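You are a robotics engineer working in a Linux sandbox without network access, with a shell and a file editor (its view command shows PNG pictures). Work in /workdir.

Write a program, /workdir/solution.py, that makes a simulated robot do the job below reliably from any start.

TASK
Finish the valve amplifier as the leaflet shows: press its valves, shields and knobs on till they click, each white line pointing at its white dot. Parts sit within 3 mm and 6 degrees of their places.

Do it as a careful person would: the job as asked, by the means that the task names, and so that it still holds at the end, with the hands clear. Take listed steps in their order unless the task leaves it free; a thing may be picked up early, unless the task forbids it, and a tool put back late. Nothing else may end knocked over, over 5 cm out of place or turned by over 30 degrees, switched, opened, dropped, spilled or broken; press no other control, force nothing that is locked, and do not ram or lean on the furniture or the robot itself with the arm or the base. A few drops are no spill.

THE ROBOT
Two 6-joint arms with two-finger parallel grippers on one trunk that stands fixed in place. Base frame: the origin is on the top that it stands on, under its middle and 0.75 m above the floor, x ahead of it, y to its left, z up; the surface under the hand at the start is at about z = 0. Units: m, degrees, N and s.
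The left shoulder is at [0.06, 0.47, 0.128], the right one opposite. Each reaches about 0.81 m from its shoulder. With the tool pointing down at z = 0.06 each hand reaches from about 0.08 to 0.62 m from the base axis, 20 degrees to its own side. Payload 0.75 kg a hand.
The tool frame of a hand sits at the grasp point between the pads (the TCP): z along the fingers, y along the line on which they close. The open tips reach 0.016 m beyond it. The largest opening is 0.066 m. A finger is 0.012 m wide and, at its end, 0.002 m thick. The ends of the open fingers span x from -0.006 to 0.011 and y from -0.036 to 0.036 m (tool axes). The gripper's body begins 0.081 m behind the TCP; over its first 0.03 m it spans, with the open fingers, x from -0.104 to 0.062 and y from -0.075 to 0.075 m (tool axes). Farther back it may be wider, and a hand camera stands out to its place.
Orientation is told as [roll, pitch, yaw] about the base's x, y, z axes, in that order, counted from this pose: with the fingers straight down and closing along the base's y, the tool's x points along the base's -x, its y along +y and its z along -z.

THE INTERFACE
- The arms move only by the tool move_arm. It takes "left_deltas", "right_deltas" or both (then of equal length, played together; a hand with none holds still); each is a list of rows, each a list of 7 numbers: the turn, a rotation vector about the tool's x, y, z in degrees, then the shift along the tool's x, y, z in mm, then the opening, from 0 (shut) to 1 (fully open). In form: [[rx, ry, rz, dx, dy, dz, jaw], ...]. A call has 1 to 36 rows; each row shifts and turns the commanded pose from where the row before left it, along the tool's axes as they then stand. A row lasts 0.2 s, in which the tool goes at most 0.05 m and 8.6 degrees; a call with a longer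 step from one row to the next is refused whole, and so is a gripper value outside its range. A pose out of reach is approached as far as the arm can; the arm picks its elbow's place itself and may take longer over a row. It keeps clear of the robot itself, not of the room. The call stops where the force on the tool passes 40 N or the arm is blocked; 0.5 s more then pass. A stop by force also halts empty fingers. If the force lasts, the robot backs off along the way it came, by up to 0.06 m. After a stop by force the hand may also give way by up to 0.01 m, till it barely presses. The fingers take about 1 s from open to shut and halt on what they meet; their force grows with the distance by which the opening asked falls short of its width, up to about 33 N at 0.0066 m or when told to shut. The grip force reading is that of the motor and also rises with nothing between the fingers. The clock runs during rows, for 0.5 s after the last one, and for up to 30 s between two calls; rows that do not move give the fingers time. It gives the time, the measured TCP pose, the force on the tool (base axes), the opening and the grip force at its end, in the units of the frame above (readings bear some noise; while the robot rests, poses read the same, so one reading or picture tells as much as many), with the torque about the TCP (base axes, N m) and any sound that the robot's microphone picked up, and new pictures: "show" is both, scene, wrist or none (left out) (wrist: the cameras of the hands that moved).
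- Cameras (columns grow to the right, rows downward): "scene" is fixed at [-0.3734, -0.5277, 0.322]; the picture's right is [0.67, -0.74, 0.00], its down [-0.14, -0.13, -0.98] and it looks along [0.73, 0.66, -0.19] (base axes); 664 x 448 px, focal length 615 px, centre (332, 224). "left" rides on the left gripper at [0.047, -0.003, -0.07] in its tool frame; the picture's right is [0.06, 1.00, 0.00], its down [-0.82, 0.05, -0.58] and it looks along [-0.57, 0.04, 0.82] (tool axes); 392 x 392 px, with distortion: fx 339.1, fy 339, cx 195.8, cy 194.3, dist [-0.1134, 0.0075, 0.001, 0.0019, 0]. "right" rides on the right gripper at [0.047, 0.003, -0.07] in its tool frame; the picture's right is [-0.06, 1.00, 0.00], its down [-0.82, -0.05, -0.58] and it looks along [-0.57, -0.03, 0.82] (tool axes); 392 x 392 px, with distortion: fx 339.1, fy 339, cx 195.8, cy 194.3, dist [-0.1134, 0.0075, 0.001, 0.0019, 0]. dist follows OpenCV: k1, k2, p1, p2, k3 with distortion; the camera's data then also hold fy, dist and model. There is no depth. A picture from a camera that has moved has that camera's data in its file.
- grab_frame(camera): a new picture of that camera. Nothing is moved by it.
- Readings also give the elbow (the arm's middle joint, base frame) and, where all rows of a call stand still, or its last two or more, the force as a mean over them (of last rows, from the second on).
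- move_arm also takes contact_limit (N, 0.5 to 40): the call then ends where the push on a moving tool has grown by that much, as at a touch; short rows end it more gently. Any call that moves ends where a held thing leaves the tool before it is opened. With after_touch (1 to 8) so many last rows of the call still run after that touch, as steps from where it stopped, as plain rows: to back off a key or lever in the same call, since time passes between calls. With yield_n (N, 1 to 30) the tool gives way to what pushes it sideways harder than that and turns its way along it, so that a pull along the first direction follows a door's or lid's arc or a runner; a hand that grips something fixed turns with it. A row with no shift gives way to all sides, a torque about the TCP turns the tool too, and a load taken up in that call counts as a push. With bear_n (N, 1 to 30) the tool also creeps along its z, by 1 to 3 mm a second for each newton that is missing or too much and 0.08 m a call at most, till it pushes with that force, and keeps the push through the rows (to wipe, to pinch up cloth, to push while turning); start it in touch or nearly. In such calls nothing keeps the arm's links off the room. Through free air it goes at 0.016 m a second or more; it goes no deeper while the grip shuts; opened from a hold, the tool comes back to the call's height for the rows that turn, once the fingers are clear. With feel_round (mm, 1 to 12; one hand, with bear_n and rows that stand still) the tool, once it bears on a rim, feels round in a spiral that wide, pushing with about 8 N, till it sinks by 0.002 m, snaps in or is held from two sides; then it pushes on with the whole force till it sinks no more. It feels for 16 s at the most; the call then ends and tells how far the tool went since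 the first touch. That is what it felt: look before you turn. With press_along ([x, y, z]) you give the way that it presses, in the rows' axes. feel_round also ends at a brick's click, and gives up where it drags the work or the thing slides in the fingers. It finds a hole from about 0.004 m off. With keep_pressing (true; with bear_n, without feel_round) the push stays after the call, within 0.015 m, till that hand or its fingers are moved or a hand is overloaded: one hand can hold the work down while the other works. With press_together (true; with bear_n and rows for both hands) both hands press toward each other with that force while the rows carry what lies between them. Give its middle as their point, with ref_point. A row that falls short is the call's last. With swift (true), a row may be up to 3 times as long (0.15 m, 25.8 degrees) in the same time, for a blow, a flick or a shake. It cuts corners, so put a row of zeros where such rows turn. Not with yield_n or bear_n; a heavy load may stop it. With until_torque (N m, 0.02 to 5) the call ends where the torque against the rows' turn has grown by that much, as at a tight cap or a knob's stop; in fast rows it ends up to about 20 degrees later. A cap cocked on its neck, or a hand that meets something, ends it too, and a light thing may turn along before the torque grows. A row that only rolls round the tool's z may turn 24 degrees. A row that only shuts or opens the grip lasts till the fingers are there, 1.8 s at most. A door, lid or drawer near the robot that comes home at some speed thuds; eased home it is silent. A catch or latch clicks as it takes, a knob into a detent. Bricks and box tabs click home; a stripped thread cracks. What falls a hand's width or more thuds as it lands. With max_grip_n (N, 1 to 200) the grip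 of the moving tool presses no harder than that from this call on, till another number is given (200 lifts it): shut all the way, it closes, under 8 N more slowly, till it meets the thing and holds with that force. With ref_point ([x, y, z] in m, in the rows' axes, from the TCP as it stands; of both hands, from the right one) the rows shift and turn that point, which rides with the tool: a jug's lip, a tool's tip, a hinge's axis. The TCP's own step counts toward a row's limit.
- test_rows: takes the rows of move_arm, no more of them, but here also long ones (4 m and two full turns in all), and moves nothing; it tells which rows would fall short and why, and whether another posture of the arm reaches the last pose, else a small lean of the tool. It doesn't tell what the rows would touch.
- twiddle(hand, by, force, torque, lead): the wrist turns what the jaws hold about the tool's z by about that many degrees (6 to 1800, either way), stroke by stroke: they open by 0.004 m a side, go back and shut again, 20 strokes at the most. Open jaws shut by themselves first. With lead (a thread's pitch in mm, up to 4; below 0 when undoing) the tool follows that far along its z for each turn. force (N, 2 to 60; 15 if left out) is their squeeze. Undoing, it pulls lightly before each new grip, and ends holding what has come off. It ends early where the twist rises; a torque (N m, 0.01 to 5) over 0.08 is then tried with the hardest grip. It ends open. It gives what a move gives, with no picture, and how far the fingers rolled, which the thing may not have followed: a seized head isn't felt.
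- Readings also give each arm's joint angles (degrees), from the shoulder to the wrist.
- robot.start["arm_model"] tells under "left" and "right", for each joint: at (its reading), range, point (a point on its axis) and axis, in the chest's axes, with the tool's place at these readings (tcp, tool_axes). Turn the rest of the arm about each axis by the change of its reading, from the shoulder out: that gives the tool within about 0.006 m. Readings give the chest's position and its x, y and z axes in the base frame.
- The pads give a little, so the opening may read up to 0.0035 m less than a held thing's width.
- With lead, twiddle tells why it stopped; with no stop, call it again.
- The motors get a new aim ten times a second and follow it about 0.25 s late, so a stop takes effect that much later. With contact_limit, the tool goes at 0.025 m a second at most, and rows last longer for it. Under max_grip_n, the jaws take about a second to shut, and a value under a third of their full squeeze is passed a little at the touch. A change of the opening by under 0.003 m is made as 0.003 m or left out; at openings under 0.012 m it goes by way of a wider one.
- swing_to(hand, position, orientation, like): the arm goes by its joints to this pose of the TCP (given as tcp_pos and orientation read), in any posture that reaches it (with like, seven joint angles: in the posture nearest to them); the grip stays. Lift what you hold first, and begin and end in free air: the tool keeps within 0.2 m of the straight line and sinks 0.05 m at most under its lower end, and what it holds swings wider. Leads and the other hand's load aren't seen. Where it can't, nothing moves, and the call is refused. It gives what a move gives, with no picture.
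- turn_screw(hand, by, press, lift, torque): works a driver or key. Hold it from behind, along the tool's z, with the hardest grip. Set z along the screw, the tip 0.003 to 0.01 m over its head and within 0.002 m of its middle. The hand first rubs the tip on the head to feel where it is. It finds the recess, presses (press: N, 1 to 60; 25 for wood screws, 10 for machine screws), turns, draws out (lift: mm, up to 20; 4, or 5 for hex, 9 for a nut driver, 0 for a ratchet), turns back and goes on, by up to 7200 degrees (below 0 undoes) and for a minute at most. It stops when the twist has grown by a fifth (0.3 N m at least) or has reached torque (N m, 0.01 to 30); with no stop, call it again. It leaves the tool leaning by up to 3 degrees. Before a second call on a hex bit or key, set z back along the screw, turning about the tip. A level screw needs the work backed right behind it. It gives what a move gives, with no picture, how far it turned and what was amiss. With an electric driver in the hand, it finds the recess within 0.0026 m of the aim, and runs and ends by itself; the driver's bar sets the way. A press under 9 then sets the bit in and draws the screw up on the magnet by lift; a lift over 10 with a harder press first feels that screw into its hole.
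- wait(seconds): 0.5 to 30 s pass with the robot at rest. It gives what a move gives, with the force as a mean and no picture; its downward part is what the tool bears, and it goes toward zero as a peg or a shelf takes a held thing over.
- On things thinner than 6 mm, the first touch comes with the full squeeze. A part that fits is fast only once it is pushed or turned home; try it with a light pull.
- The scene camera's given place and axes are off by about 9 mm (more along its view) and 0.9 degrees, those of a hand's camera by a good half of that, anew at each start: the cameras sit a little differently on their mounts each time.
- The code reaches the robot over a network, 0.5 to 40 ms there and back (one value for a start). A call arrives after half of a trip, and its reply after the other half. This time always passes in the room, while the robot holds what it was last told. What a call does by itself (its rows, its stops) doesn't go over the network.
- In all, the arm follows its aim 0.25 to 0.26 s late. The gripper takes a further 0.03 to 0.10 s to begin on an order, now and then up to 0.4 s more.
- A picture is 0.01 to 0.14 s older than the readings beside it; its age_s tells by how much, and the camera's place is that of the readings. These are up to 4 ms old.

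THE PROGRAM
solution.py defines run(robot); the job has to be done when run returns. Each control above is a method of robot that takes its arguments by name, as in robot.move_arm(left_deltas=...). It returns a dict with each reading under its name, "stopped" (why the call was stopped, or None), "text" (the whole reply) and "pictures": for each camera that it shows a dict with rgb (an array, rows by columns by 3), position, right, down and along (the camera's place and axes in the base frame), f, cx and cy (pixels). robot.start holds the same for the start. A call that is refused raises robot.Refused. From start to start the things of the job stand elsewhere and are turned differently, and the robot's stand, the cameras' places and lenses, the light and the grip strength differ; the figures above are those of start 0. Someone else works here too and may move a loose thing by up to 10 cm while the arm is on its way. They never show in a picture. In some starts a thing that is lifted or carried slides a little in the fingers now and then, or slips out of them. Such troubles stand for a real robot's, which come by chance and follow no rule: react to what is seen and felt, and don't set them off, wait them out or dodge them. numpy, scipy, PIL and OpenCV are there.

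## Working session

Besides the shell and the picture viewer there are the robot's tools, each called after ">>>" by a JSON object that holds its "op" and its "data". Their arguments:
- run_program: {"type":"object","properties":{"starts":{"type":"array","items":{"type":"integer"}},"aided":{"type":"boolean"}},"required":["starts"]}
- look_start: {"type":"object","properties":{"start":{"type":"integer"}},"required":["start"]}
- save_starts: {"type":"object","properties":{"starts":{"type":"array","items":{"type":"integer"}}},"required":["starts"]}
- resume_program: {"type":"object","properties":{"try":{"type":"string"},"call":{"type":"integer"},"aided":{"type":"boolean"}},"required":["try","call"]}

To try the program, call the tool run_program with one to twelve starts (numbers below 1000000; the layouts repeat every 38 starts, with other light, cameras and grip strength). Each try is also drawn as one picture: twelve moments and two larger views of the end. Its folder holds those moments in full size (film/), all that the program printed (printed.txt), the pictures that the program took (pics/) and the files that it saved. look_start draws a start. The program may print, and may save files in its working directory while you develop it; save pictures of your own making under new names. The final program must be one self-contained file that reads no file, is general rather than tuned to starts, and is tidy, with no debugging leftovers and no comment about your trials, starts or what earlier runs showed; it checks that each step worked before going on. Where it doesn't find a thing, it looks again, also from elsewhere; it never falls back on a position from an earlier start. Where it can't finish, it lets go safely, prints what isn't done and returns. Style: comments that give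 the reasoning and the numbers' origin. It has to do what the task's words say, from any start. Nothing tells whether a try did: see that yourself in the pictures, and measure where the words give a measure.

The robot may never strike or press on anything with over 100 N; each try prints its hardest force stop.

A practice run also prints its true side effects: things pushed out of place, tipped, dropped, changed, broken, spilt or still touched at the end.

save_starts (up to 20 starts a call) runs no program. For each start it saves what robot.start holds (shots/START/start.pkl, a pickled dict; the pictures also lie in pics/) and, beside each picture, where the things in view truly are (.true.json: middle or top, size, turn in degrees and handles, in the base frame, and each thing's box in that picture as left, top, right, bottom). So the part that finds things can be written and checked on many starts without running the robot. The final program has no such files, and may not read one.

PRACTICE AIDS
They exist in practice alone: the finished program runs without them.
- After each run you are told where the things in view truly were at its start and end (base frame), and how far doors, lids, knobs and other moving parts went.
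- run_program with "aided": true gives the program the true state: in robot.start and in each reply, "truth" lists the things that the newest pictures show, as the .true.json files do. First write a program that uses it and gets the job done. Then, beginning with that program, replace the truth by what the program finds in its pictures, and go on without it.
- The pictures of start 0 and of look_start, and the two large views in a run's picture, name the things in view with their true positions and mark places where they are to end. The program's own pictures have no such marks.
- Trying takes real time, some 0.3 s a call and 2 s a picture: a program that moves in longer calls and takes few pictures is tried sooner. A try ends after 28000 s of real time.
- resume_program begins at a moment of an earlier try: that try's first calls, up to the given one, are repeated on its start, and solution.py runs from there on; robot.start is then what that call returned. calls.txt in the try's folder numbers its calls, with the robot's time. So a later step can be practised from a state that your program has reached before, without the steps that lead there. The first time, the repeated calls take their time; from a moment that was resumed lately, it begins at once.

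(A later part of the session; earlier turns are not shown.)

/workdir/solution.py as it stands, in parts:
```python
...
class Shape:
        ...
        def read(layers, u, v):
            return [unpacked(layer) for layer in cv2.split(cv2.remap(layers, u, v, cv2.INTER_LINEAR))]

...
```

View /workdir/v/a.png

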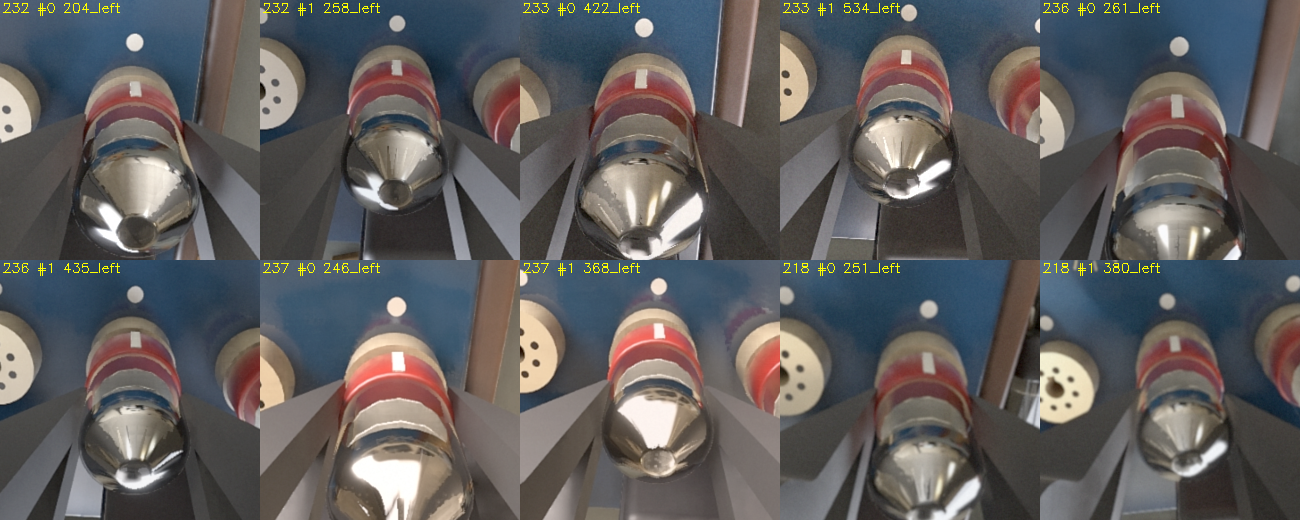

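```bash
cd /workdir; for r in 037 038 039 040 042 044 045; do echo "== $r: $(ls -d runs/${r}_start* | wc -l) starts"; cat runs/${r}_start*/printed.txt | grep -v END | cut -c1-70 | sort | uniq -c; done; grep -B7 -A6 "SETBACK a knob has slid" runs/03[78]_start*/log.txt runs/042_start*/log.txt | cut -c1-210 | head -50
```

```text
== 037: 12 starts
      1 Setback: a fitted part has popped out.
      2 Setback: a knob has slid so that the hand has no room.
      1 Setback: a knob is not where it was.
      1 Setback: a shield has slid so that the hand has no room.
      1 Setback: a shield has slipped out.
      1 Setback: a short valve is not where it was.
      1 Setback: no short valve is to be seen.
      1 Setback: stopped in row 4 (left hand): the held thing left the tool; t
      1 Setback: the hand met something on its way down.
== 038: 12 starts
      4 Setback: a knob has slid so that it can't be brought to its place.
      2 Setback: a knob is not where it was.
      2 Setback: a short valve is not where it was.
      1 Setback: no knob is to be seen.
== 039: 12 starts
      1 Setback: a fitted part has popped out.
      4 Setback: a knob has slid so that it can't be brought to its place.
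      1 Setback: a knob has tipped in the fingers.
      3 Setback: a knob is not where it was.
      2 Setback: a short valve is not where it was.
      1 Setback: the hand met something on its way down.
== 040: 12 starts
      1 Not done: the knob in place 1, counted from the GAIN side.
      1 Not done: the knob in place 2, counted from the GAIN side.
      1 Not done: the knob in place 3, counted from the GAIN side.
      1 Not done: the shield in place 1, counted from the GAIN side.
      1 Not done: the shield in place 2, counted from the GAIN side.
      1 Not done: the tall valve in place 4, counted from the GAIN side.
      1 Setback: a fitted part has popped out.
      4 Setback: a knob has slid so that it can't be brought to its place.
      3 Setback: a knob is not where it was.
      1 Setback: a shield has slid so that it can't be brought to its place.
      2 Setback: a shield is not where it was.
      1 Setback: a short valve has slipped out.
      1 Setback: a short valve is not where it was.
      1 Setback: a tall valve has slipped out.
      1 Setback: a tall valve has tipped in the fingers.
     10 Setback: no tall valve is to be seen.
      1 Setback: stopped in row 4 (left hand): the held thing left the tool; t
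      1 Setback: stopped in row 6 (left hand): the held thing left the tool; t
== 042: 8 starts
      1 Not certain: a knob's line may be off its dot.
      1 Setback: a knob is not where it was.
      1 Setback: a short valve has slipped out.
      4 Setback: the hand met something on its way down.
== 044: 12 starts
      2 Setback: a fitted part has popped out.
      1 Setback: a knob has slid so that it can't be brought to its place.
      2 Setback: a knob is not where it was.
      1 Setback: a shield doesn't go in.
      1 Setback: a shield is not where it was.
      1 Setback: a short valve is not where it was.
      1 Setback: a tall valve has slipped out.
== 045: 12 starts
      1 Setback: a fitted part has popped out.
      3 Setback: a knob has slid so that it can't be brought to its place.
      3 Setback: a knob is not where it was.
      1 Setback: a shield doesn't go in.
      1 Setback: a shield has slipped out.
      1 Setback: a short valve has slipped out.
      1 Setback: a short valve is not where it was.
      1 Setback: a tall valve has tipped in the fingers.
      1 Setback: stopped in row 6 (right hand): the held thing left the tool; 
runs/037_start32/log.txt-2078 260   put e0.1,-0.2,-1.0 t0/0 
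runs/037_start32/log.txt-2102 261    push shield left F14:9 F18:16 F22:22 <snap> F26:27 d[-1.   0.4  0.2] h0.2 e0.1,-0.2,0.0 t0/0
runs/037_start32/log.txt-2107 262 amp [0.32 0.08]
runs/037_start32/log.txt-2132 266 examine knob [ 238. -205.   16.] n 4 q0.28 f115 l0.64 e1.7,-0.7,-0.5 t0/0 y-0.8 
runs/037_start32/log.txt-2132 266 plan knob right c3.7 r3.5 h12 b11 p-22 roll305 g3.8 > GOAL [256. 136.  61.] cpu 270
runs/037_start32/log.txt-2160 268    pre0.16 [closed w20.4 e1.9,-0.1,-0.5 t0/0 y-1.8]
runs/037_start32/log.txt-2179 270    [L1.5 c0.70 e-0.3,-0.2,-0.3 t0/0 y-2.0] 8:8.5 2:4.6 SLID[-0.1  0.  -1.4],13 [L6.0 c0.50 e-0.1,-0.2,0.8 t13/7 y-1.4]
runs/037_start32/log.txt:2179 270 SETBACK a knob has slid so that the hand has no room
runs/037_start32/log.txt-2209 272    [hover e1.8,-0.4,1.2 t0/6] [down w20.4 e2.0,-0.3,0.8 t0/2 y2.9]
runs/037_start32/log.txt-2210 273   put e0.7,-1.7,-0.5 t0/0 
runs/037_start32/log.txt-2218 274 amp [0.28 0.08]
runs/037_start32/log.txt-2246 278 examine knob [ 240. -204.   16.] n 4 q0.25 f131 l0.55 e2.0,-0.5,-0.6 t0/0 y-2.4 
runs/037_start32/log.txt-2246 278 plan knob right c3.9 r3.5 h12 b12 p-22 roll305 g3.8 > GOAL [256. 136.  61.] cpu 279
runs/037_start32/log.txt-2270 280    pre0.32 [closed w20.4 e1.7,-0.5,-0.5 t0/0 y-3.4]
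--
runs/037_start35/log.txt-1462 170   put e-0.0,-0.0,-1.0 t0/0 
runs/037_start35/log.txt-1487 171    push shield left F14:14 F18:19 F22:22 <snap> F26:27 d[-0.1 -0.3  0. ] h0.0 e-0.0,-0.0,0.0 t0/0
runs/037_start35/log.txt-1492 172 amp [0.2  0.02]
runs/037_start35/log.txt-1522 176 examine knob [ 292. -161.   16.] n 4 q0.32 f122 l0.47 e0.2,0.1,-0.8 t0/0 y0.2 
runs/037_start35/log.txt-1522 176 plan knob left c5.8 r2.3 h11 b12 p-29 roll146 g2.6 > GOAL [243. 114.  61.] cpu 173
runs/037_start35/log.txt-1563 178    pre0.26 [closed w20.6 e0.3,-0.0,-0.7 t0/0 y0.2]
runs/037_start35/log.txt-1581 180    [L-2.8 c0.73 e-0.0,-0.0,-0.4 t0/0 y-0.1] 8:7.9 2:1.0 [L25.2 c0.62 e0.6,0.0,-0.6 t0/6 y-1.1]
runs/037_start35/log.txt:1581 180 SETBACK a knob has slid so that the hand has no room
runs/037_start35/log.txt-1614 182    [hover e0.7,0.1,-1.3 t0/6] [down w20.4 e-0.1,-0.3,-1.4 t1/5 y24.1]
runs/037_start35/log.txt-1615 183   put e-0.8,0.0,-0.8 t0/0 
runs/037_start35/log.txt-1626 184 amp [0.22 0.02]
runs/037_start35/log.txt-1654 188 examine knob [ 293. -160.   16.] n 4 q0.31 f125 l0.49 e0.0,0.8,-0.6 t0/0 y1.5 
runs/037_start35/log.txt-1654 188 plan knob left c4.6 r3.3 h12 b12 p-29 roll156 g3.3 > GOAL [243. 114.  61.] cpu 181
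runs/037_start35/log.txt-1689 190    pre0.27 [closed w20.2 e0.6,-0.1,-0.6 t0/0 y1.5]
--
runs/038_start48/log.txt-1774 199   put e0.0,0.0,-1.0 t0/0 
runs/038_start48/log.txt-1795 200    push shield left F14:15 F18:16 F22:21 <snap> F26:26 d[0.  0.6 0.2] h0.2 e0.0,0.0,0.0 t0/0
runs/038_start48/log.txt-1800 201 amp [0.11 0.07]
runs/038_start48/log.txt-1829 205 examine knob [ 279. -147.   17.] n 4 q0.33 f121 l0.65 e-0.2,-0.4,-0.1 t0/0 y-0.4 
runs/038_start48/log.txt-1829 205 plan knob right c4.8 r2.9 h12 b11 p-22 roll307 g2.9 > GOAL [241. 113.  61.] cpu 291
runs/038_start48/log.txt-1857 207    pre0.39 [closed w20.6 e-0.2,-0.1,-0.2 t0/0 y-0.4]
runs/038_start48/log.txt-1880 209    [L1.0 c0.41 e0.3,-0.5,1.2 t0/1 y-1.0] 8:9.6 3:3.9 SLID[ 0.4  0.  -1.2],10 [L10.5 c0.22 e-0.1,-0.3,1.0 t9/10 y-3.6]
runs/038_start48/log.txt:1880 209 SETBACK a knob has slid so that it can't be brought to its place
runs/038_start48/log.txt-1910 211    [hover e-0.6,-0.9,1.0 t0/1] [down w20.4 e0.2,0.0,0.9 t0/1 y-3.6]
runs/038_start48/log.txt-1910 212   put e-0.2,-0.4,-0.1 t0/0 
runs/038_start48/log.txt-1920 213 amp [0.04 0.  ]
runs/038_start48/log.txt-1942 217 examine knob [ 280. -146.   17.] n 4 q0.34 f120 l0.63 e0.4,-0.0,-0.0 t0/0 y-2.1 
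runs/038_start48/log.txt-1942 217 plan knob left c2.5 r4.5 h12 b11 p-26 roll177 g5.1 > GOAL [241. 113.  61.] cpu 299
runs/038_start48/log.txt-1958 217   RESYNC 4.1 True
runs/038_start48/log.txt-1989 219    pre0.53 [closed w20.6 e-0.3,0.7,-0.0 t0/0 y-3.1]
runs/038_start48/log.txt-2021 223    [L4.9 c1.05 e-0.2,0.5,0.5 t0/1 y-5.3] [L-0.0 c1.08 e-0.7,0.5,0.5 t0/1 y0.0] 8:11.5 [hover e-0.4,0.9,0.5 t1/1] 8:9.6 3:5.3 SLID[ 0.9  0.  -2.6],21 [L1.5 c0.99 e-0.4,1.7,1.4 t
runs/038_start48/log.txt:2021 223 SETBACK a knob has slid so that it can't be brought to its place
runs/038_start48/log.txt-2023 223    
runs/038_start48/log.txt-2048 225 amp [0.22 0.09]
runs/038_start48/log.txt-2074 230 examine knob [240. 112.  63.] n 5 q0.15 f94 l0.90 e-0.5,-0.5,0.3 t0/0 y-2.7 
```

```bash
cd /workdir; cmp solution.py final_044.py && echo same; grep -n -i "#.*\(start\|trial\|earlier\|run \|runs\|debug\|todo\)" solution.py | cut -c1-170; echo ---; grep -n "open(\|truth\|pickle\|import \|print(" solution.py | cut -c1-150; echo ---; python3 - <<'E'
import ast,re
s=open('solution.py').read();t=ast.parse(s)
names=[n.name for n in ast.walk(t) if isinstance(n,(ast.FunctionDef,ast.ClassDef))]+[x.id for n in t.body if isinstance(n,ast.Assign) for g in n.targets for x in ast.walk(g) if isinstance(x,ast.Name)]
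print('unused:',[n for n in set(names) if len(re.findall(r'\b'+n+r'\b',s))<2 and not n.startswith('__')])
E
```

```text
same
132:# Link lengths as robot.start["arm_model"] gives them.
---
16:from collections import Counter, namedtuple
18:import cv2
19:import numpy as np
20:from scipy import ndimage
21:from scipy.optimize import least_squares
22:from scipy.spatial.transform import Rotation
153:    calibration found between these and the truth: 6 joint offsets, the shoulder's shift (3) and tilt (2),
1073:    """Climbs from rough poses, each within `doubt` of the truth if it is the right one, by random steps on
2137:        print("Not certain: a knob's line may be off its dot.")
2206:            print("Not certain: a part is in its place, but was not heard to click.")
2252:                print(f"Setback: {trouble}.")
2266:                print(f"Setback: {trouble}.")
2268:            print(f"Not done: the {kind.name} in place {index + 1}, counted from the GAIN side.")
---
unused: []
```

>>> {"op": "run_program", "data": {"starts": [212,213,215,216,219,220,221,223,224,225,226,227]}}

```text
start 212: the program ran to its end; ended at 2571 s after 1235 calls; force stops 0; side effects: none; picture: runs/046_start212/film.png
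truly, at the start (base frame, m): valve amplifier middle [0.314, 0.048, 0.051], turned 2.0 degrees; short valve middle [0.23, 0.343, 0.015], turned -103.0 degrees; short valve middle [0.234, 0.181, 0.015], turned -89.0 degrees; tall valve middle [0.47, 0.322, 0.015], turned -179.0 degrees; tall valve middle [0.33, 0.234, 0.058], turned -90.0 degrees; valve shield middle [0.356, -0.135, 0.046], turned -98.0 degrees; valve shield middle [0.323, -0.213, 0.026], turned 178.0 degrees; pointer knob middle [0.279, -0.101, 0.017], turned -65.0 degrees; pointer knob middle [0.29, -0.16, 0.017], turned -98.0 degrees; pointer knob middle [0.196, -0.182, 0.011], turned 65.0 degrees; valve board middle [0.295, 0.265, 0.012], turned -90.0 degrees; knob board middle [0.302, -0.162, 0.004], turned -98.0 degrees; amplifier leaflet middle [0.593, 0.057, 0.133], turned -98.0 degrees; red plug middle [0.262, -0.291, 0.007], turned 90.0 degrees; red plug middle [0.262, -0.333, 0.007], turned 90.0 degrees; red patch lead middle [0.392, -0.312, 0.003]
truly, at the end (base frame, m): valve amplifier middle [0.314, 0.048, 0.051], turned 2.0 degrees; short valve middle [0.289, 0.045, 0.086], turned 3.0 degrees; short valve middle [0.239, 0.043, 0.086], turned 3.0 degrees; tall valve middle [0.389, 0.049, 0.099], turned 3.0 degrees; tall valve middle [0.34, 0.047, 0.099], turned 2.0 degrees; valve shield middle [0.289, 0.045, 0.088], turned -84.0 degrees; valve shield middle [0.239, 0.043, 0.088], turned -116.0 degrees; pointer knob middle [0.254, -0.014, 0.061], turned 2.0 degrees; pointer knob middle [0.316, -0.012, 0.061], turned 2.0 degrees; synthesizer tune knob middle [0.358, -0.496, 0.064], turned to 135.0 degrees (shut 0.0, open 270.0); synthesizer speed knob middle [0.358, -0.552, 0.064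], turned to 135.0 degrees (shut 0.0, open 270.0); synthesizer decay knob middle [0.358, -0.608, 0.064], turned to 135.0 degrees (shut 0.0, open 270.0); patch synthesizer middle [0.302, -0.58, 0.029], turned -90.0 degrees; orange t-shirt middle [0.384, 0.519, 0.034], its own corners (two of the hem, then the upper outer ends) [[0.464, 0.523, 0.001], [0.393, 0.511, 0.001], [0.331, 0.614, 0.001], [0.438, 0.458, 0.001]], the middle of its top edge [0.304, 0.531, 0.01], 17% lying open; green plug middle [0.262, -0.416, 0.007], turned 90.0 degrees; green plug middle [0.262, -0.374, 0.007], turned 90.0 degrees
truly, parts that move: synthesizer tune knob turns from 0 (shut) to 270 (open) degrees: 135 at the start, 135 to 135 on the way, 135 at the end; synthesizer speed knob turns from 0 (shut) to 270 (open) degrees: 135 at the start, 135 to 135 on the way, 135 at the end; synthesizer decay knob turns from 0 (shut) to 270 (open) degrees: 135 at the start, 135 to 135 on the way, 135 at the end
Setback: a short valve has slid so that it can't be brought to its place.
Setback: stopped in row 6 (left hand): the held thing left the tool; the commanded pose is now the measured one.
Setback: a tall valve has slipped out.
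Setback: a knob has slid so that it can't be brought to its place.

start 213: the program ran to its end; ended at 2907 s after 1385 calls; force stops 0; side effects: none; picture: runs/046_start213/film.png
truly, at the start (base frame, m): valve amplifier middle [0.268, -0.026, 0.051], turned -89.0 degrees; short valve middle [0.21, 0.196, 0.045], turned -90.0 degrees; short valve middle [0.21, 0.134, 0.045], turned -90.0 degrees; tall valve middle [0.29, 0.288, 0.015], turned 13.0 degrees; tall valve middle [0.366, 0.159, 0.015], turned 89.0 degrees; valve shield middle [0.263, -0.223, 0.026], turned -102.0 degrees; valve shield middle [0.218, -0.277, 0.027], turned 144.0 degrees; pointer knob middle [0.162, -0.226, 0.017], turned -94.0 degrees; pointer knob middle [0.207, -0.219, 0.017], turned 34.0 degrees; pointer knob middle [0.159, -0.27, 0.017], turned 27.0 degrees; amplifier leaflet middle [0.521, -0.055, 0.133], turned -99.0 degrees; valve board middle [0.245, 0.165, 0.012], turned -90.0 degrees; red patch lead middle [0.342, -0.412, 0.003]; knob board middle [0.214, -0.27, 0.004], turned -94.0 degrees; red plug middle [0.212, -0.391, 0.007], turned 90.0 degrees; red plug middle [0.212, -0.433, 0.007], turned 90.0 degrees
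truly, at the end (base frame, m): valve amplifier middle [0.268, -0.026, 0.051], turned -89.0 degrees; short valve middle [0.266, -0.001, 0.086], turned -90.0 degrees; short valve middle [0.265, 0.049, 0.086], turned -90.0 degrees; tall valve middle [0.267, -0.101, 0.099], turned -89.0 degrees; tall valve middle [0.266, -0.052, 0.099], turned -91.0 degrees; valve shield middle [0.265, 0.049, 0.088], turned -137.0 degrees; valve shield middle [0.266, -0.001, 0.088], turned 176.0 degrees; pointer knob middle [0.208, -0.088, 0.061], turned -89.0 degrees; pointer knob middle [0.207, 0.036, 0.061], turned -90.0 degrees; pointer knob middle [0.208, -0.026, 0.061], turned -90.0 degrees; synthesizer tune knob middle [0.308, -0.596, 0.064], turned to 135.0 degrees (shut 0.0, open 270.0); orange t-shirt middle [0.334, 0.419, 0.034], its own corners (two of the hem, then the upper outer ends) [[0.414, 0.423, 0.001], [0.343, 0.411, 0.001], [0.281, 0.514, 0.001], [0.388, 0.358, 0.001]], the middle of its top edge [0.254, 0.431, 0.01], 17% lying open; synthesizer speed knob middle [0.308, -0.652, 0.064], turned to 135.0 degrees (shut 0.0, open 270.0); green plug middle [0.212, -0.474, 0.007], turned 90.0 degrees; red plug middle [0.212, -0.433, 0.007], turned 90.0 degrees; red plug middle [0.212, -0.391, 0.007], turned 90.0 degrees
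truly, parts that move: synthesizer tune knob turns from 0 (shut) to 270 (open) degrees: 135 at the start, 135 to 135 on the way, 135 at the end; synthesizer speed knob turns from 0 (shut) to 270 (open) degrees: 135 at the start, 135 to 135 on the way, 135 at the end
Setback: a tall valve has slid so that it can't be brought to its place.
Setback: a tall valve is not where it was.
Setback: a knob is not where it was.

start 215: the program ran to its end; ended at 1290 s after 657 calls; force stops 0; side effects: none; picture: runs/046_start215/film.png
truly, at the start (base frame, m): valve amplifier middle [0.312, 0.07, 0.051], turned 1.0 degrees; short valve middle [0.261, 0.276, 0.045], turned -89.0 degrees; short valve middle [0.262, 0.215, 0.045], turned -89.0 degrees; tall valve middle [0.331, 0.278, 0.058], turned -89.0 degrees; tall valve middle [0.332, 0.216, 0.058], turned -89.0 degrees; valve shield middle [0.428, -0.122, 0.019], turned -5.0 degrees; valve shield middle [0.388, -0.246, 0.018], turned -63.0 degrees; pointer knob middle [0.223, -0.13, 0.017], turned 148.0 degrees; pointer knob middle [0.312, -0.124, 0.017], turned 8.0 degrees; pointer knob middle [0.234, -0.201, 0.017], turned -96.0 degrees; knob board middle [0.293, -0.167, 0.004], turned -96.0 degrees; valve board middle [0.296, 0.246, 0.012], turned -89.0 degrees; red plug middle [0.262, -0.291, 0.007], turned 90.0 degrees; red patch lead middle [0.391, -0.312, 0.003]; amplifier leaflet middle [0.58, 0.086, 0.133], turned -90.0 degrees; green patch lead middle [0.391, -0.395, 0.003]
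truly, at the end (base frame, m): valve amplifier middle [0.312, 0.07, 0.051], turned 1.0 degrees; short valve middle [0.237, 0.068, 0.086], turned 1.0 degrees; short valve middle [0.287, 0.068, 0.086], turned 1.0 degrees; tall valve middle [0.338, 0.069, 0.099], turned 0.0 degrees; tall valve middle [0.387, 0.069, 0.099], turned -1.0 degrees; valve shield middle [0.287, 0.068, 0.088], turned 71.0 degrees; valve shield middle [0.237, 0.068, 0.088], turned 36.0 degrees; pointer knob middle [0.313, 0.01, 0.061], turned 1.0 degrees; pointer knob middle [0.375, 0.011, 0.061], turned 0.0 degrees; pointer knob middle [0.251, 0.01, 0.061], turned 0.0 degrees; synthesizer tune knob middle [0.358, -0.496, 0.064], turned to 135.0 degrees (shut 0.0, open 270.0); synthesizer speed knob middle [0.358, -0.552, 0.064], turned to 135.0 degrees (shut 0.0, open 270.0); synthesizer decay knob middle [0.358, -0.608, 0.064], turned to 135.0 degrees (shut 0.0, open 270.0); patch synthesizer middle [0.302, -0.58, 0.029], turned -90.0 degrees; green plug middle [0.262, -0.416, 0.007], turned 90.0 degrees; orange t-shirt middle [0.385, 0.519, 0.034], its own corners (two of the hem, then the upper outer ends) [[0.464, 0.523, 0.001], [0.394, 0.511, 0.001], [0.331, 0.614, 0.001], [0.438, 0.457, 0.001]], the middle of its top edge [0.304, 0.531, 0.01], 17% lying open
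truly, parts that move: synthesizer tune knob turns from 0 (shut) to 270 (open) degrees: 135 at the start, 135 to 135 on the way, 135 at the end; synthesizer speed knob turns from 0 (shut) to 270 (open) degrees: 135 at the start, 135 to 135 on the way, 135 at the end; synthesizer decay knob turns from 0 (shut) to 270 (open) degrees: 135 at the start, 135 to 135 on the way, 135 at the end

start 216: the program ran to its end; ended at 1827 s after 881 calls; force stops 0; side effects: none; picture: runs/046_start216/film.png
truly, at the start (base frame, m): valve amplifier middle [0.32, 0.02, 0.051], turned -92.0 degrees; short valve middle [0.257, 0.326, 0.015], turned 173.0 degrees; short valve middle [0.263, 0.187, 0.045], turned -86.0 degrees; tall valve middle [0.328, 0.254, 0.058], turned -86.0 degrees; tall valve middle [0.333, 0.192, 0.058], turned -86.0 degrees; valve shield middle [0.453, -0.153, 0.019], turned -179.0 degrees; valve shield middle [0.353, -0.253, 0.027], turned 117.0 degrees; pointer knob middle [0.245, -0.172, 0.017], turned -88.0 degrees; pointer knob middle [0.289, -0.211, 0.017], turned -88.0 degrees; pointer knob middle [0.266, -0.26, 0.017], turned 60.0 degrees; knob board middle [0.301, -0.211, 0.004], turned -88.0 degrees; valve board middle [0.296, 0.22, 0.012], turned -86.0 degrees; amplifier leaflet middle [0.579, 0.01, 0.133], turned -79.0 degrees; red patch lead middle [0.392, -0.362, 0.003]; orange t-shirt middle [0.384, 0.469, 0.034], its own corners (two of the hem, then the upper outer ends) [[0.464, 0.473, 0.001], [0.393, 0.461, 0.001], [0.331, 0.564, 0.001], [0.438, 0.408, 0.001]], the middle of its top edge [0.304, 0.481, 0.01], 17% lying open
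truly, at the end (base frame, m): valve amplifier middle [0.32, 0.02, 0.051], turned -92.0 degrees; short valve middle [0.318, 0.045, 0.086], turned -91.0 degrees; short valve middle [0.32, 0.095, 0.086], turned -91.0 degrees; tall valve middle [0.315, -0.055, 0.099], turned -84.0 degrees; tall valve middle [0.317, -0.006, 0.099], turned -92.0 degrees; valve shield middle [0.318, 0.045, 0.088], turned 80.0 degrees; valve shield middle [0.32, 0.095, 0.088], turned 178.0 degrees; pointer knob middle [0.258, -0.04, 0.061], turned -92.0 degrees; pointer knob middle [0.261, 0.084, 0.061], turned -90.0 degrees; pointer knob middle [0.26, 0.022, 0.061], turned -92.0 degrees; synthesizer tune knob middle [0.358, -0.546, 0.064], turned to 135.0 degrees (shut 0.0, open 270.0); synthesizer speed knob middle [0.358, -0.602, 0.064], turned to 135.0 degrees (shut 0.0, open 270.0); orange t-shirt middle [0.384, 0.469, 0.034], its own corners (two of the hem, then the upper outer ends) [[0.464, 0.473, 0.001], [0.393, 0.461, 0.001], [0.331, 0.564, 0.001], [0.438, 0.408, 0.001]], the middle of its top edge [0.304, 0.481, 0.01], 17% lying open; green plug middle [0.262, -0.466, 0.007], turned 90.0 degrees; green plug middle [0.262, -0.424, 0.007], turned 90.0 degrees; red plug middle [0.262, -0.383, 0.007], turned 90.0 degrees
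truly, parts that move: synthesizer tune knob turns from 0 (shut) to 270 (open) degrees: 135 at the start, 135 to 135 on the way, 135 at the end; synthesizer speed knob turns from 0 (shut) to 270 (open) degrees: 135 at the start, 135 to 135 on the way, 135 at the end
Setback: stopped in row 6 (left hand): the held thing left the tool; the commanded pose is now the measured one.
Setback: a short valve has slipped out.

start 219: the program ran to its end; ended at 2499 s after 1230 calls; force stops 0; side effects: none; picture: runs/046_start219/film.png
truly, at the start (base frame, m): valve amplifier middle [0.305, 0.05, 0.051], turned -90.0 degrees; short valve middle [0.191, 0.291, 0.015], turned -176.0 degrees; short valve middle [0.271, 0.187, 0.038], turned -87.0 degrees; tall valve middle [0.33, 0.296, 0.058], turned -90.0 degrees; tall valve middle [0.368, 0.176, 0.015], turned -89.0 degrees; valve shield middle [0.374, -0.136, 0.026], turned 98.0 degrees; valve shield middle [0.317, -0.208, 0.026], turned 169.0 degrees; pointer knob middle [0.216, -0.091, 0.009], turned -1.0 degrees; pointer knob middle [0.287, -0.155, 0.017], turned -106.0 degrees; pointer knob middle [0.232, -0.193, 0.017], turned -104.0 degrees; knob board middle [0.295, -0.168, 0.004], turned -104.0 degrees; valve board middle [0.295, 0.265, 0.012], turned -90.0 degrees; amplifier leaflet middle [0.582, 0.138, 0.133], turned -98.0 degrees; red plug middle [0.262, -0.291, 0.007], turned 90.0 degrees; red patch lead middle [0.391, -0.312, 0.003]; red plug middle [0.262, -0.333, 0.007], turned 90.0 degrees
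truly, at the end (base frame, m): valve amplifier middle [0.305, 0.05, 0.051], turned -90.0 degrees; tall valve middle [0.303, 0.024, 0.099], turned -89.0 degrees; tall valve middle [0.303, -0.025, 0.099], turned -91.0 degrees; valve shield middle [0.303, 0.125, 0.088], turned -177.0 degrees; valve shield middle [0.303, 0.075, 0.088], turned -75.0 degrees; pointer knob middle [0.245, 0.05, 0.061], turned -90.0 degrees; pointer knob middle [0.245, 0.112, 0.061], turned -88.0 degrees; pointer knob middle [0.245, -0.012, 0.061], turned -91.0 degrees; synthesizer tune knob middle [0.358, -0.496, 0.064], turned to 135.0 degrees (shut 0.0, open 270.0); synthesizer speed knob middle [0.358, -0.552, 0.064], turned to 135.0 degrees (shut 0.0, open 270.0); synthesizer decay knob middle [0.358, -0.608, 0.064], turned to 135.0 degrees (shut 0.0, open 270.0); patch synthesizer middle [0.302, -0.58, 0.029], turned -90.0 degrees; orange t-shirt middle [0.385, 0.519, 0.034], its own corners (two of the hem, then the upper outer ends) [[0.464, 0.523, 0.001], [0.394, 0.511, 0.001], [0.331, 0.614, 0.001], [0.438, 0.457, 0.001]], the middle of its top edge [0.304, 0.531, 0.01], 17% lying open; green plug middle [0.262, -0.416, 0.007], turned 90.0 degrees; green plug middle [0.262, -0.374, 0.007], turned 90.0 degrees; synthesizer level knob middle [0.358, -0.664, 0.064], turned to 135.0 degrees (shut 0.0, open 270.0)
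truly, parts that move: synthesizer tune knob turns from 0 (shut) to 270 (open) degrees: 135 at the start, 135 to 135 on the way, 135 at the end; synthesizer speed knob turns from 0 (shut) to 270 (open) degrees: 135 at the start, 135 to 135 on the way, 135 at the end; synthesizer decay knob turns from 0 (shut) to 270 (open) degrees: 135 at the start, 135 to 135 on the way, 135 at the end; synthesizer level knob turns from 0 (shut) to 270 (open) degrees: 135 at the start, 135 to 135 on the way, 135 at the end
Setback: a short valve has tipped in the fingers.
Setback: a knob is not where it was.
Setback: a knob has slid so that it can't be brought to its place.

start 220: the program ran to its end; ended at 2184 s after 1075 calls; force stops 0; side effects: none; picture: runs/046_start220/film.png
truly, at the start (base frame, m): valve amplifier middle [0.351, 0.06, 0.051], turned 92.0 degrees; short valve middle [0.19, 0.397, 0.015], turned -74.0 degrees; short valve middle [0.177, 0.231, 0.015], turned -172.0 degrees; tall valve middle [0.33, 0.296, 0.058], turned -90.0 degrees; tall valve middle [0.33, 0.234, 0.058], turned -90.0 degrees; valve shield middle [0.368, -0.108, 0.026], turned 148.0 degrees; valve shield middle [0.343, -0.204, 0.046], turned -97.0 degrees; pointer knob middle [0.238, -0.158, 0.017], turned 176.0 degrees; pointer knob middle [0.314, -0.081, 0.011], turned -177.0 degrees; pointer knob middle [0.238, -0.198, 0.017], turned -97.0 degrees; knob board middle [0.298, -0.165, 0.004], turned -97.0 degrees; valve board middle [0.295, 0.265, 0.012], turned -90.0 degrees; red plug middle [0.262, -0.291, 0.007], turned 90.0 degrees; amplifier leaflet middle [0.58, 0.135, 0.133], turned -95.0 degrees; red patch lead middle [0.391, -0.312, 0.003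]; red plug middle [0.262, -0.333, 0.007], turned 90.0 degrees
truly, at the end (base frame, m): valve amplifier middle [0.351, 0.06, 0.051], turned 92.0 degrees; short valve middle [0.355, -0.015, 0.086], turned 92.0 degrees; tall valve middle [0.352, 0.086, 0.099], turned 92.0 degrees; tall valve middle [0.351, 0.135, 0.099], turned 92.0 degrees; valve shield middle [0.355, -0.015, 0.088], turned -13.0 degrees; valve shield middle [0.354, 0.035, 0.088], turned -5.0 degrees; pointer knob middle [0.411, 0.062, 0.061], turned 92.0 degrees; pointer knob middle [0.409, 0.124, 0.061], turned 91.0 degrees; pointer knob middle [0.413, 0.0, 0.061], turned 92.0 degrees; synthesizer tune knob middle [0.358, -0.496, 0.064], turned to 135.0 degrees (shut 0.0, open 270.0); synthesizer speed knob middle [0.358, -0.552, 0.064], turned to 135.0 degrees (shut 0.0, open 270.0); synthesizer decay knob middle [0.358, -0.608, 0.064], turned to 135.0 degrees (shut 0.0, open 270.0); patch synthesizer middle [0.302, -0.58, 0.029], turned -90.0 degrees; green plug middle [0.262, -0.416, 0.007], turned 90.0 degrees; orange t-shirt middle [0.385, 0.519, 0.034], its own corners (two of the hem, then the upper outer ends) [[0.464, 0.523, 0.001], [0.394, 0.511, 0.001], [0.331, 0.614, 0.001], [0.438, 0.457, 0.001]], the middle of its top edge [0.304, 0.531, 0.01], 17% lying open; green plug middle [0.262, -0.374, 0.007], turned 90.0 degrees
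truly, parts that move: synthesizer tune knob turns from 0 (shut) to 270 (open) degrees: 135 at the start, 135 to 135 on the way, 135 at the end; synthesizer speed knob turns from 0 (shut) to 270 (open) degrees: 135 at the start, 135 to 135 on the way, 135 at the end; synthesizer decay knob turns from 0 (shut) to 270 (open) degrees: 135 at the start, 135 to 135 on the way, 135 at the end
Setback: a knob is not where it was.

start 221: the program ran to its end; ended at 1546 s after 763 calls; force stops 0; side effects: none; picture: runs/046_start221/film.png
truly, at the start (base frame, m): valve amplifier middle [0.301, 0.107, 0.051], turned -16.0 degrees; short valve middle [0.266, 0.421, 0.015], turned -4.0 degrees; short valve middle [0.262, 0.284, 0.045], turned -90.0 degrees; tall valve middle [0.333, 0.345, 0.058], turned -90.0 degrees; tall valve middle [0.332, 0.283, 0.058], turned -90.0 degrees; valve shield middle [0.361, -0.074, 0.026], turned -137.0 degrees; valve shield middle [0.308, -0.15, 0.026], turned 110.0 degrees; pointer knob middle [0.254, -0.065, 0.017], turned 109.0 degrees; pointer knob middle [0.289, -0.126, 0.017], turned -85.0 degrees; pointer knob middle [0.235, -0.157, 0.017], turned -80.0 degrees; knob board middle [0.301, -0.125, 0.004], turned -85.0 degrees; valve board middle [0.298, 0.314, 0.012], turned -90.0 degrees; amplifier leaflet middle [0.554, 0.052, 0.133], turned -91.0 degrees; red patch lead middle [0.391, -0.262, 0.003]; orange t-shirt middle [0.385, 0.569, 0.034], its own corners (two of the hem, then the upper outer ends) [[0.464, 0.573, 0.001], [0.394, 0.561, 0.001], [0.331, 0.664, 0.001], [0.438, 0.507, 0.001]], the middle of its top edge [0.304, 0.581, 0.01], 17% lying open; green patch lead middle [0.391, -0.345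, 0.003]
truly, at the end (base frame, m): valve amplifier middle [0.301, 0.107, 0.051], turned -16.0 degrees; short valve middle [0.277, 0.112, 0.086], turned -16.0 degrees; short valve middle [0.229, 0.125, 0.086], turned -15.0 degrees; tall valve middle [0.326, 0.098, 0.099], turned -15.0 degrees; tall valve middle [0.373, 0.085, 0.099], turned -15.0 degrees; valve shield middle [0.277, 0.112, 0.088], turned 72.0 degrees; valve shield middle [0.229, 0.125, 0.088], turned -113.0 degrees; pointer knob middle [0.285, 0.049, 0.061], turned -16.0 degrees; pointer knob middle [0.226, 0.066, 0.061], turned -15.0 degrees; pointer knob middle [0.345, 0.033, 0.061], turned -16.0 degrees; synthesizer tune knob middle [0.358, -0.446, 0.064], turned to 135.0 degrees (shut 0.0, open 270.0); synthesizer speed knob middle [0.358, -0.502, 0.064], turned to 135.0 degrees (shut 0.0, open 270.0); synthesizer decay knob middle [0.358, -0.558, 0.064], turned to 135.0 degrees (shut 0.0, open 270.0); patch synthesizer middle [0.302, -0.53, 0.029], turned -90.0 degrees; synthesizer level knob middle [0.358, -0.614, 0.064], turned to 135.0 degrees (shut 0.0, open 270.0); orange t-shirt middle [0.385, 0.569, 0.034], its own corners (two of the hem, then the upper outer ends) [[0.464, 0.573, 0.001], [0.394, 0.561, 0.001], [0.331, 0.664, 0.001], [0.438, 0.507, 0.001]], the middle of its top edge [0.304, 0.581, 0.01], 17% lying open
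truly, parts that move: synthesizer tune knob turns from 0 (shut) to 270 (open) degrees: 135 at the start, 135 to 135 on the way, 135 at the end; synthesizer speed knob turns from 0 (shut) to 270 (open) degrees: 135 at the start, 135 to 135 on the way, 135 at the end; synthesizer decay knob turns from 0 (shut) to 270 (open) degrees: 135 at the start, 135 to 135 on the way, 135 at the end; synthesizer level knob turns from 0 (shut) to 270 (open) degrees: 135 at the start, 135 to 135 on the way, 135 at the end

start 223: the program ran to its end; ended at 1725 s after 841 calls; force stops 0; side effects: none; picture: runs/046_start223/film.png
truly, at the start (base frame, m): valve amplifier middle [0.299, 0.068, 0.051], turned -91.0 degrees; short valve middle [0.26, 0.296, 0.045], turned -90.0 degrees; short valve middle [0.204, 0.265, 0.02], turned -172.0 degrees; tall valve middle [0.33, 0.296, 0.058], turned -90.0 degrees; tall valve middle [0.33, 0.234, 0.058], turned -90.0 degrees; valve shield middle [0.317, -0.118, 0.026], turned 162.0 degrees; valve shield middle [0.333, -0.201, 0.026], turned 152.0 degrees; pointer knob middle [0.217, -0.088, 0.009], turned -42.0 degrees; pointer knob middle [0.262, -0.186, 0.017], turned -93.0 degrees; pointer knob middle [0.214, -0.222, 0.017], turned -77.0 degrees; valve board middle [0.295, 0.265, 0.012], turned -90.0 degrees; knob board middle [0.258, -0.171, 0.004], turned -77.0 degrees; amplifier leaflet middle [0.574, 0.146, 0.133], turned -87.0 degrees; red plug middle [0.262, -0.291, 0.007], turned 90.0 degrees; red plug middle [0.262, -0.333, 0.007], turned 90.0 degrees; red patch lead middle [0.392, -0.312, 0.003]
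truly, at the end (base frame, m): valve amplifier middle [0.299, 0.068, 0.051], turned -91.0 degrees; short valve middle [0.298, 0.143, 0.086], turned -90.0 degrees; short valve middle [0.297, 0.093, 0.086], turned -90.0 degrees; tall valve middle [0.296, -0.007, 0.099], turned -89.0 degrees; tall valve middle [0.297, 0.042, 0.099], turned -90.0 degrees; valve shield middle [0.298, 0.143, 0.088], turned 73.0 degrees; valve shield middle [0.297, 0.093, 0.088], turned -58.0 degrees; pointer knob middle [0.239, 0.068, 0.061], turned -93.0 degrees; pointer knob middle [0.24, 0.13, 0.061], turned -91.0 degrees; pointer knob middle [0.239, 0.006, 0.061], turned -90.0 degrees; synthesizer tune knob middle [0.358, -0.496, 0.064], turned to 135.0 degrees (shut 0.0, open 270.0); synthesizer speed knob middle [0.358, -0.552, 0.064], turned to 135.0 degrees (shut 0.0, open 270.0); synthesizer decay knob middle [0.358, -0.608, 0.064], turned to 135.0 degrees (shut 0.0, open 270.0); patch synthesizer middle [0.302, -0.58, 0.029], turned -90.0 degrees; orange t-shirt middle [0.384, 0.519, 0.034], its own corners (two of the hem, then the upper outer ends) [[0.464, 0.523, 0.001], [0.393, 0.511, 0.001], [0.331, 0.614, 0.001], [0.438, 0.458, 0.001]], the middle of its top edge [0.304, 0.531, 0.01], 17% lying open; green plug middle [0.262, -0.416, 0.007], turned 90.0 degrees
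truly, parts that move: synthesizer tune knob turns from 0 (shut) to 270 (open) degrees: 135 at the start, 135 to 135 on the way, 135 at the end; synthesizer speed knob turns from 0 (shut) to 270 (open) degrees: 135 at the start, 135 to 135 on the way, 135 at the end; synthesizer decay knob turns from 0 (shut) to 270 (open) degrees: 135 at the start, 135 to 135 on the way, 135 at the end; synthesizer level knob turns from 0 (shut) to 270 (open) degrees: 135 at the start, 135 to 135 on the way, 135 at the end

start 224: the program ran to its end; ended at 1588 s after 788 calls; force stops 0; side effects: none; picture: runs/046_start224/film.png
truly, at the start (base frame, m): valve amplifier middle [0.307, 0.073, 0.051], turned -10.0 degrees; short valve middle [0.26, 0.296, 0.045], turned -90.0 degrees; short valve middle [0.26, 0.234, 0.045], turned -90.0 degrees; tall valve middle [0.431, 0.329, 0.015], turned -169.0 degrees; tall valve middle [0.33, 0.234, 0.058], turned -90.0 degrees; valve shield middle [0.325, -0.119, 0.046], turned -93.0 degrees; valve shield middle [0.291, -0.206, 0.027], turned 121.0 degrees; pointer knob middle [0.221, -0.107, 0.017], turned -93.0 degrees; pointer knob middle [0.272, -0.098, 0.017], turned -92.0 degrees; pointer knob middle [0.217, -0.187, 0.017], turned -93.0 degrees; valve board middle [0.295, 0.265, 0.012], turned -90.0 degrees; knob board middle [0.274, -0.15, 0.004], turned -93.0 degrees; amplifier leaflet middle [0.592, -0.04, 0.133], turned -83.0 degrees; red plug middle [0.262, -0.291, 0.007], turned 90.0 degrees; red patch lead middle [0.391, -0.312, 0.003]; red plug middle [0.262, -0.333, 0.007], turned 90.0 degrees
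truly, at the end (base frame, m): valve amplifier middle [0.307, 0.074, 0.051], turned -10.0 degrees; short valve middle [0.233, 0.084, 0.086], turned -9.0 degrees; short valve middle [0.282, 0.076, 0.086], turned -9.0 degrees; tall valve middle [0.381, 0.059, 0.099], turned -11.0 degrees; tall valve middle [0.332, 0.067, 0.099], turned -9.0 degrees; valve shield middle [0.282, 0.076, 0.088], turned -73.0 degrees; valve shield middle [0.233, 0.084, 0.088], turned -117.0 degrees; pointer knob middle [0.358, 0.004, 0.061], turned -10.0 degrees; pointer knob middle [0.236, 0.025, 0.061], turned -9.0 degrees; pointer knob middle [0.297, 0.014, 0.061], turned -10.0 degrees; synthesizer tune knob middle [0.358, -0.496, 0.064], turned to 135.0 degrees (shut 0.0, open 270.0); synthesizer speed knob middle [0.358, -0.552, 0.064], turned to 135.0 degrees (shut 0.0, open 270.0); synthesizer decay knob middle [0.358, -0.608, 0.064], turned to 135.0 degrees (shut 0.0, open 270.0); patch synthesizer middle [0.302, -0.58, 0.029], turned -90.0 degrees; orange t-shirt middle [0.385, 0.519, 0.034], its own corners (two of the hem, then the upper outer ends) [[0.464, 0.523, 0.001], [0.394, 0.511, 0.001], [0.331, 0.614, 0.001], [0.438, 0.457, 0.001]], the middle of its top edge [0.304, 0.531, 0.01], 17% lying open; green plug middle [0.262, -0.416, 0.007], turned 90.0 degrees
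truly, parts that move: synthesizer tune knob turns from 0 (shut) to 270 (open) degrees: 135 at the start, 135 to 135 on the way, 135 at the end; synthesizer speed knob turns from 0 (shut) to 270 (open) degrees: 135 at the start, 135 to 135 on the way, 135 at the end; synthesizer decay knob turns from 0 (shut) to 270 (open) degrees: 135 at the start, 135 to 135 on the way, 135 at the end

start 225: the program ran to its end; ended at 1807 s after 866 calls; force stops 0; side effects: none; picture: runs/046_start225/film.png
truly, at the start (base frame, m): valve amplifier middle [0.305, 0.05, 0.051], turned -90.0 degrees; short valve middle [0.26, 0.296, 0.045], turned -90.0 degrees; short valve middle [0.22, 0.182, 0.015], turned -91.0 degrees; tall valve middle [0.33, 0.296, 0.058], turned -90.0 degrees; tall valve middle [0.33, 0.234, 0.058], turned -90.0 degrees; valve shield middle [0.324, -0.108, 0.026], turned -163.0 degrees; valve shield middle [0.367, -0.221, 0.026], turned -178.0 degrees; pointer knob middle [0.248, -0.158, 0.017], turned 103.0 degrees; pointer knob middle [0.29, -0.163, 0.017], turned -94.0 degrees; pointer knob middle [0.257, -0.203, 0.017], turned 142.0 degrees; knob board middle [0.302, -0.164, 0.004], turned -94.0 degrees; valve board middle [0.295, 0.265, 0.012], turned -90.0 degrees; amplifier leaflet middle [0.544, 0.143, 0.133], turned -82.0 degrees; red plug middle [0.262, -0.291, 0.007], turned 90.0 degrees; red patch lead middle [0.392, -0.312, 0.003]; red plug middle [0.262, -0.333, 0.007], turned 90.0 degrees
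truly, at the end (base frame, m): valve amplifier middle [0.305, 0.05, 0.051], turned -90.0 degrees; short valve middle [0.303, 0.125, 0.086], turned -89.0 degrees; tall valve middle [0.303, 0.024, 0.099], turned -89.0 degrees; tall valve middle [0.303, -0.025, 0.099], turned -89.0 degrees; valve shield middle [0.303, 0.125, 0.088], turned -103.0 degrees; valve shield middle [0.303, 0.075, 0.088], turned -103.0 degrees; pointer knob middle [0.245, 0.05, 0.061], turned -90.0 degrees; pointer knob middle [0.245, 0.112, 0.061], turned -90.0 degrees; pointer knob middle [0.245, -0.012, 0.061], turned -91.0 degrees; synthesizer tune knob middle [0.358, -0.496, 0.064], turned to 135.0 degrees (shut 0.0, open 270.0); synthesizer speed knob middle [0.358, -0.552, 0.064], turned to 135.0 degrees (shut 0.0, open 270.0); synthesizer decay knob middle [0.358, -0.608, 0.064], turned to 135.0 degrees (shut 0.0, open 270.0); patch synthesizer middle [0.302, -0.58, 0.029], turned -90.0 degrees; green plug middle [0.262, -0.416, 0.007], turned 90.0 degrees; green plug middle [0.262, -0.374, 0.007], turned 90.0 degrees; synthesizer level knob middle [0.358, -0.664, 0.064], turned to 135.0 degrees (shut 0.0, open 270.0)
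truly, parts that move: synthesizer tune knob turns from 0 (shut) to 270 (open) degrees: 135 at the start, 135 to 135 on the way, 135 at the end; synthesizer speed knob turns from 0 (shut) to 270 (open) degrees: 135 at the start, 135 to 135 on the way, 135 at the end; synthesizer decay knob turns from 0 (shut) to 270 (open) degrees: 135 at the start, 135 to 135 on the way, 135 at the end; synthesizer level knob turns from 0 (shut) to 270 (open) degrees: 135 at the start, 135 to 135 on the way, 135 at the end

start 226: the program ran to its end; ended at 2158 s after 1065 calls; force stops 0; side effects: none; picture: runs/046_start226/film.png
truly, at the start (base frame, m): valve amplifier middle [0.305, 0.163, 0.051], turned -85.0 degrees; short valve middle [0.242, 0.448, 0.015], turned 100.0 degrees; short valve middle [0.261, 0.333, 0.045], turned -92.0 degrees; tall valve middle [0.335, 0.503, 0.015], turned -101.0 degrees; tall valve middle [0.331, 0.331, 0.058], turned -92.0 degrees; valve shield middle [0.34, -0.014, 0.046], turned -85.0 degrees; valve shield middle [0.461, -0.058, 0.018], turned -173.0 degrees; pointer knob middle [0.235, -0.016, 0.017], turned -85.0 degrees; pointer knob middle [0.295, -0.025, 0.017], turned 32.0 degrees; pointer knob middle [0.265, -0.101, 0.017], turned 28.0 degrees; synthesizer speed knob middle [0.358, -0.452, 0.064], turned to 135.0 degrees (shut 0.0, open 270.0); synthesizer decay knob middle [0.358, -0.508, 0.064], turned to 135.0 degrees (shut 0.0, open 270.0); synthesizer tune knob middle [0.358, -0.396, 0.064], turned to 135.0 degrees (shut 0.0, open 270.0); synthesizer level knob middle [0.358, -0.564, 0.064], turned to 135.0 degrees (shut 0.0, open 270.0); patch synthesizer middle [0.302, -0.48, 0.029],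 turned -90.0 degrees; green patch lead middle [0.391, -0.295, 0.003]
truly, at the end (base frame, m): valve amplifier middle [0.305, 0.163, 0.051], turned -85.0 degrees; tall valve middle [0.31, 0.089, 0.099], turned -83.0 degrees; tall valve middle [0.306, 0.137, 0.099], turned -85.0 degrees; valve shield middle [0.301, 0.188, 0.088], turned -144.0 degrees; valve shield middle [0.297, 0.238, 0.088], turned -70.0 degrees; pointer knob middle [0.241, 0.22, 0.061], turned -85.0 degrees; pointer knob middle [0.251, 0.097, 0.061], turned -86.0 degrees; pointer knob middle [0.246, 0.159, 0.061], turned -86.0 degrees; synthesizer speed knob middle [0.358, -0.452, 0.064], turned to 135.0 degrees (shut 0.0, open 270.0); synthesizer decay knob middle [0.358, -0.508, 0.064], turned to 135.0 degrees (shut 0.0, open 270.0); synthesizer tune knob middle [0.358, -0.396, 0.064], turned to 135.0 degrees (shut 0.0, open 270.0); synthesizer level knob middle [0.358, -0.564, 0.064], turned to 135.0 degrees (shut 0.0, open 270.0); patch synthesizer middle [0.302, -0.48, 0.029], turned -90.0 degrees; valve board middle [0.296, 0.363, 0.012], turned -92.0 degrees; orange t-shirt middle [0.385, 0.619, 0.034], its own corners (two of the hem, then the upper outer ends) [[0.464, 0.623, 0.001], [0.394, 0.611, 0.001], [0.331, 0.714, 0.001], [0.438, 0.557, 0.001]], the middle of its top edge [0.304, 0.631, 0.01], 17% lying open; green plug middle [0.262, -0.316, 0.007], turned 90.0 degrees
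truly, parts that move: synthesizer speed knob turns from 0 (shut) to 270 (open) degrees: 135 at the start, 135 to 135 on the way, 135 at the end; synthesizer decay knob turns from 0 (shut) to 270 (open) degrees: 135 at the start, 135 to 135 on the way, 135 at the end; synthesizer tune knob turns from 0 (shut) to 270 (open) degrees: 135 at the start, 135 to 135 on the way, 135 at the end; synthesizer level knob turns from 0 (shut) to 270 (open) degrees: 135 at the start, 135 to 135 on the way, 135 at the end
Setback: a knob has slid so that it can't be brought to its place.
Setback: a knob is not where it was.

start 227: the program ran to its end; ended at 1710 s after 845 calls; force stops 0; side effects: none; picture: runs/046_start227/film.png
truly, at the start (base frame, m): valve amplifier middle [0.337, 0.037, 0.051], turned -91.0 degrees; short valve middle [0.26, 0.296, 0.045], turned -90.0 degrees; short valve middle [0.26, 0.234, 0.045], turned -90.0 degrees; tall valve middle [0.33, 0.296, 0.058], turned -90.0 degrees; tall valve middle [0.441, 0.244, 0.015], turned -179.0 degrees; valve shield middle [0.345, -0.128, 0.046], turned -90.0 degrees; valve shield middle [0.372, -0.21, 0.027], turned 67.0 degrees; pointer knob middle [0.24, -0.122, 0.017], turned -90.0 degrees; pointer knob middle [0.26, -0.165, 0.017], turned -13.0 degrees; pointer knob middle [0.241, -0.214, 0.017], turned 92.0 degrees; valve board middle [0.295, 0.265, 0.012], turned -90.0 degrees; knob board middle [0.295, -0.162, 0.004], turned -90.0 degrees; red plug middle [0.262, -0.291, 0.007], turned 90.0 degrees; amplifier leaflet middle [0.573, 0.076, 0.133], turned -94.0 degrees; red patch lead middle [0.391, -0.312, 0.003]; red plug middle [0.262, -0.333, 0.007], turned 90.0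 degrees
truly, at the end (base frame, m): valve amplifier middle [0.337, 0.037, 0.051], turned -91.0 degrees; short valve middle [0.336, 0.112, 0.086], turned -90.0 degrees; short valve middle [0.335, 0.062, 0.086], turned -90.0 degrees; tall valve middle [0.334, 0.011, 0.099], turned -90.0 degrees; tall valve middle [0.333, -0.038, 0.099], turned -88.0 degrees; valve shield middle [0.335, 0.062, 0.088], turned -177.0 degrees; valve shield middle [0.336, 0.112, 0.088], turned 3.0 degrees; pointer knob middle [0.277, 0.038, 0.061], turned -91.0 degrees; pointer knob middle [0.276, -0.024, 0.061], turned -91.0 degrees; pointer knob middle [0.278, 0.1, 0.061], turned -92.0 degrees; synthesizer tune knob middle [0.358, -0.496, 0.064], turned to 135.0 degrees (shut 0.0, open 270.0); synthesizer speed knob middle [0.358, -0.552, 0.064], turned to 135.0 degrees (shut 0.0, open 270.0); synthesizer decay knob middle [0.358, -0.608, 0.064], turned to 135.0 degrees (shut 0.0, open 270.0); patch synthesizer middle [0.302, -0.58, 0.029], turned -90.0 degrees; green plug middle [0.262, -0.416, 0.007], turned 90.0 degrees; orange t-shirt middle [0.385, 0.519, 0.034], its own corners (two of the hem, then the upper outer ends) [[0.464, 0.523, 0.001], [0.394, 0.511, 0.001], [0.331, 0.614, 0.001], [0.438, 0.457, 0.001]], the middle of its top edge [0.304, 0.531, 0.01], 17% lying open
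truly, parts that move: synthesizer tune knob turns from 0 (shut) to 270 (open) degrees: 135 at the start, 135 to 135 on the way, 135 at the end; synthesizer speed knob turns from 0 (shut) to 270 (open) degrees: 135 at the start, 135 to 135 on the way, 135 at the end; synthesizer decay knob turns from 0 (shut) to 270 (open) degrees: 135 at the start, 135 to 135 on the way, 135 at the end
Setback: a knob has slid so that it can't be brought to its place.
```

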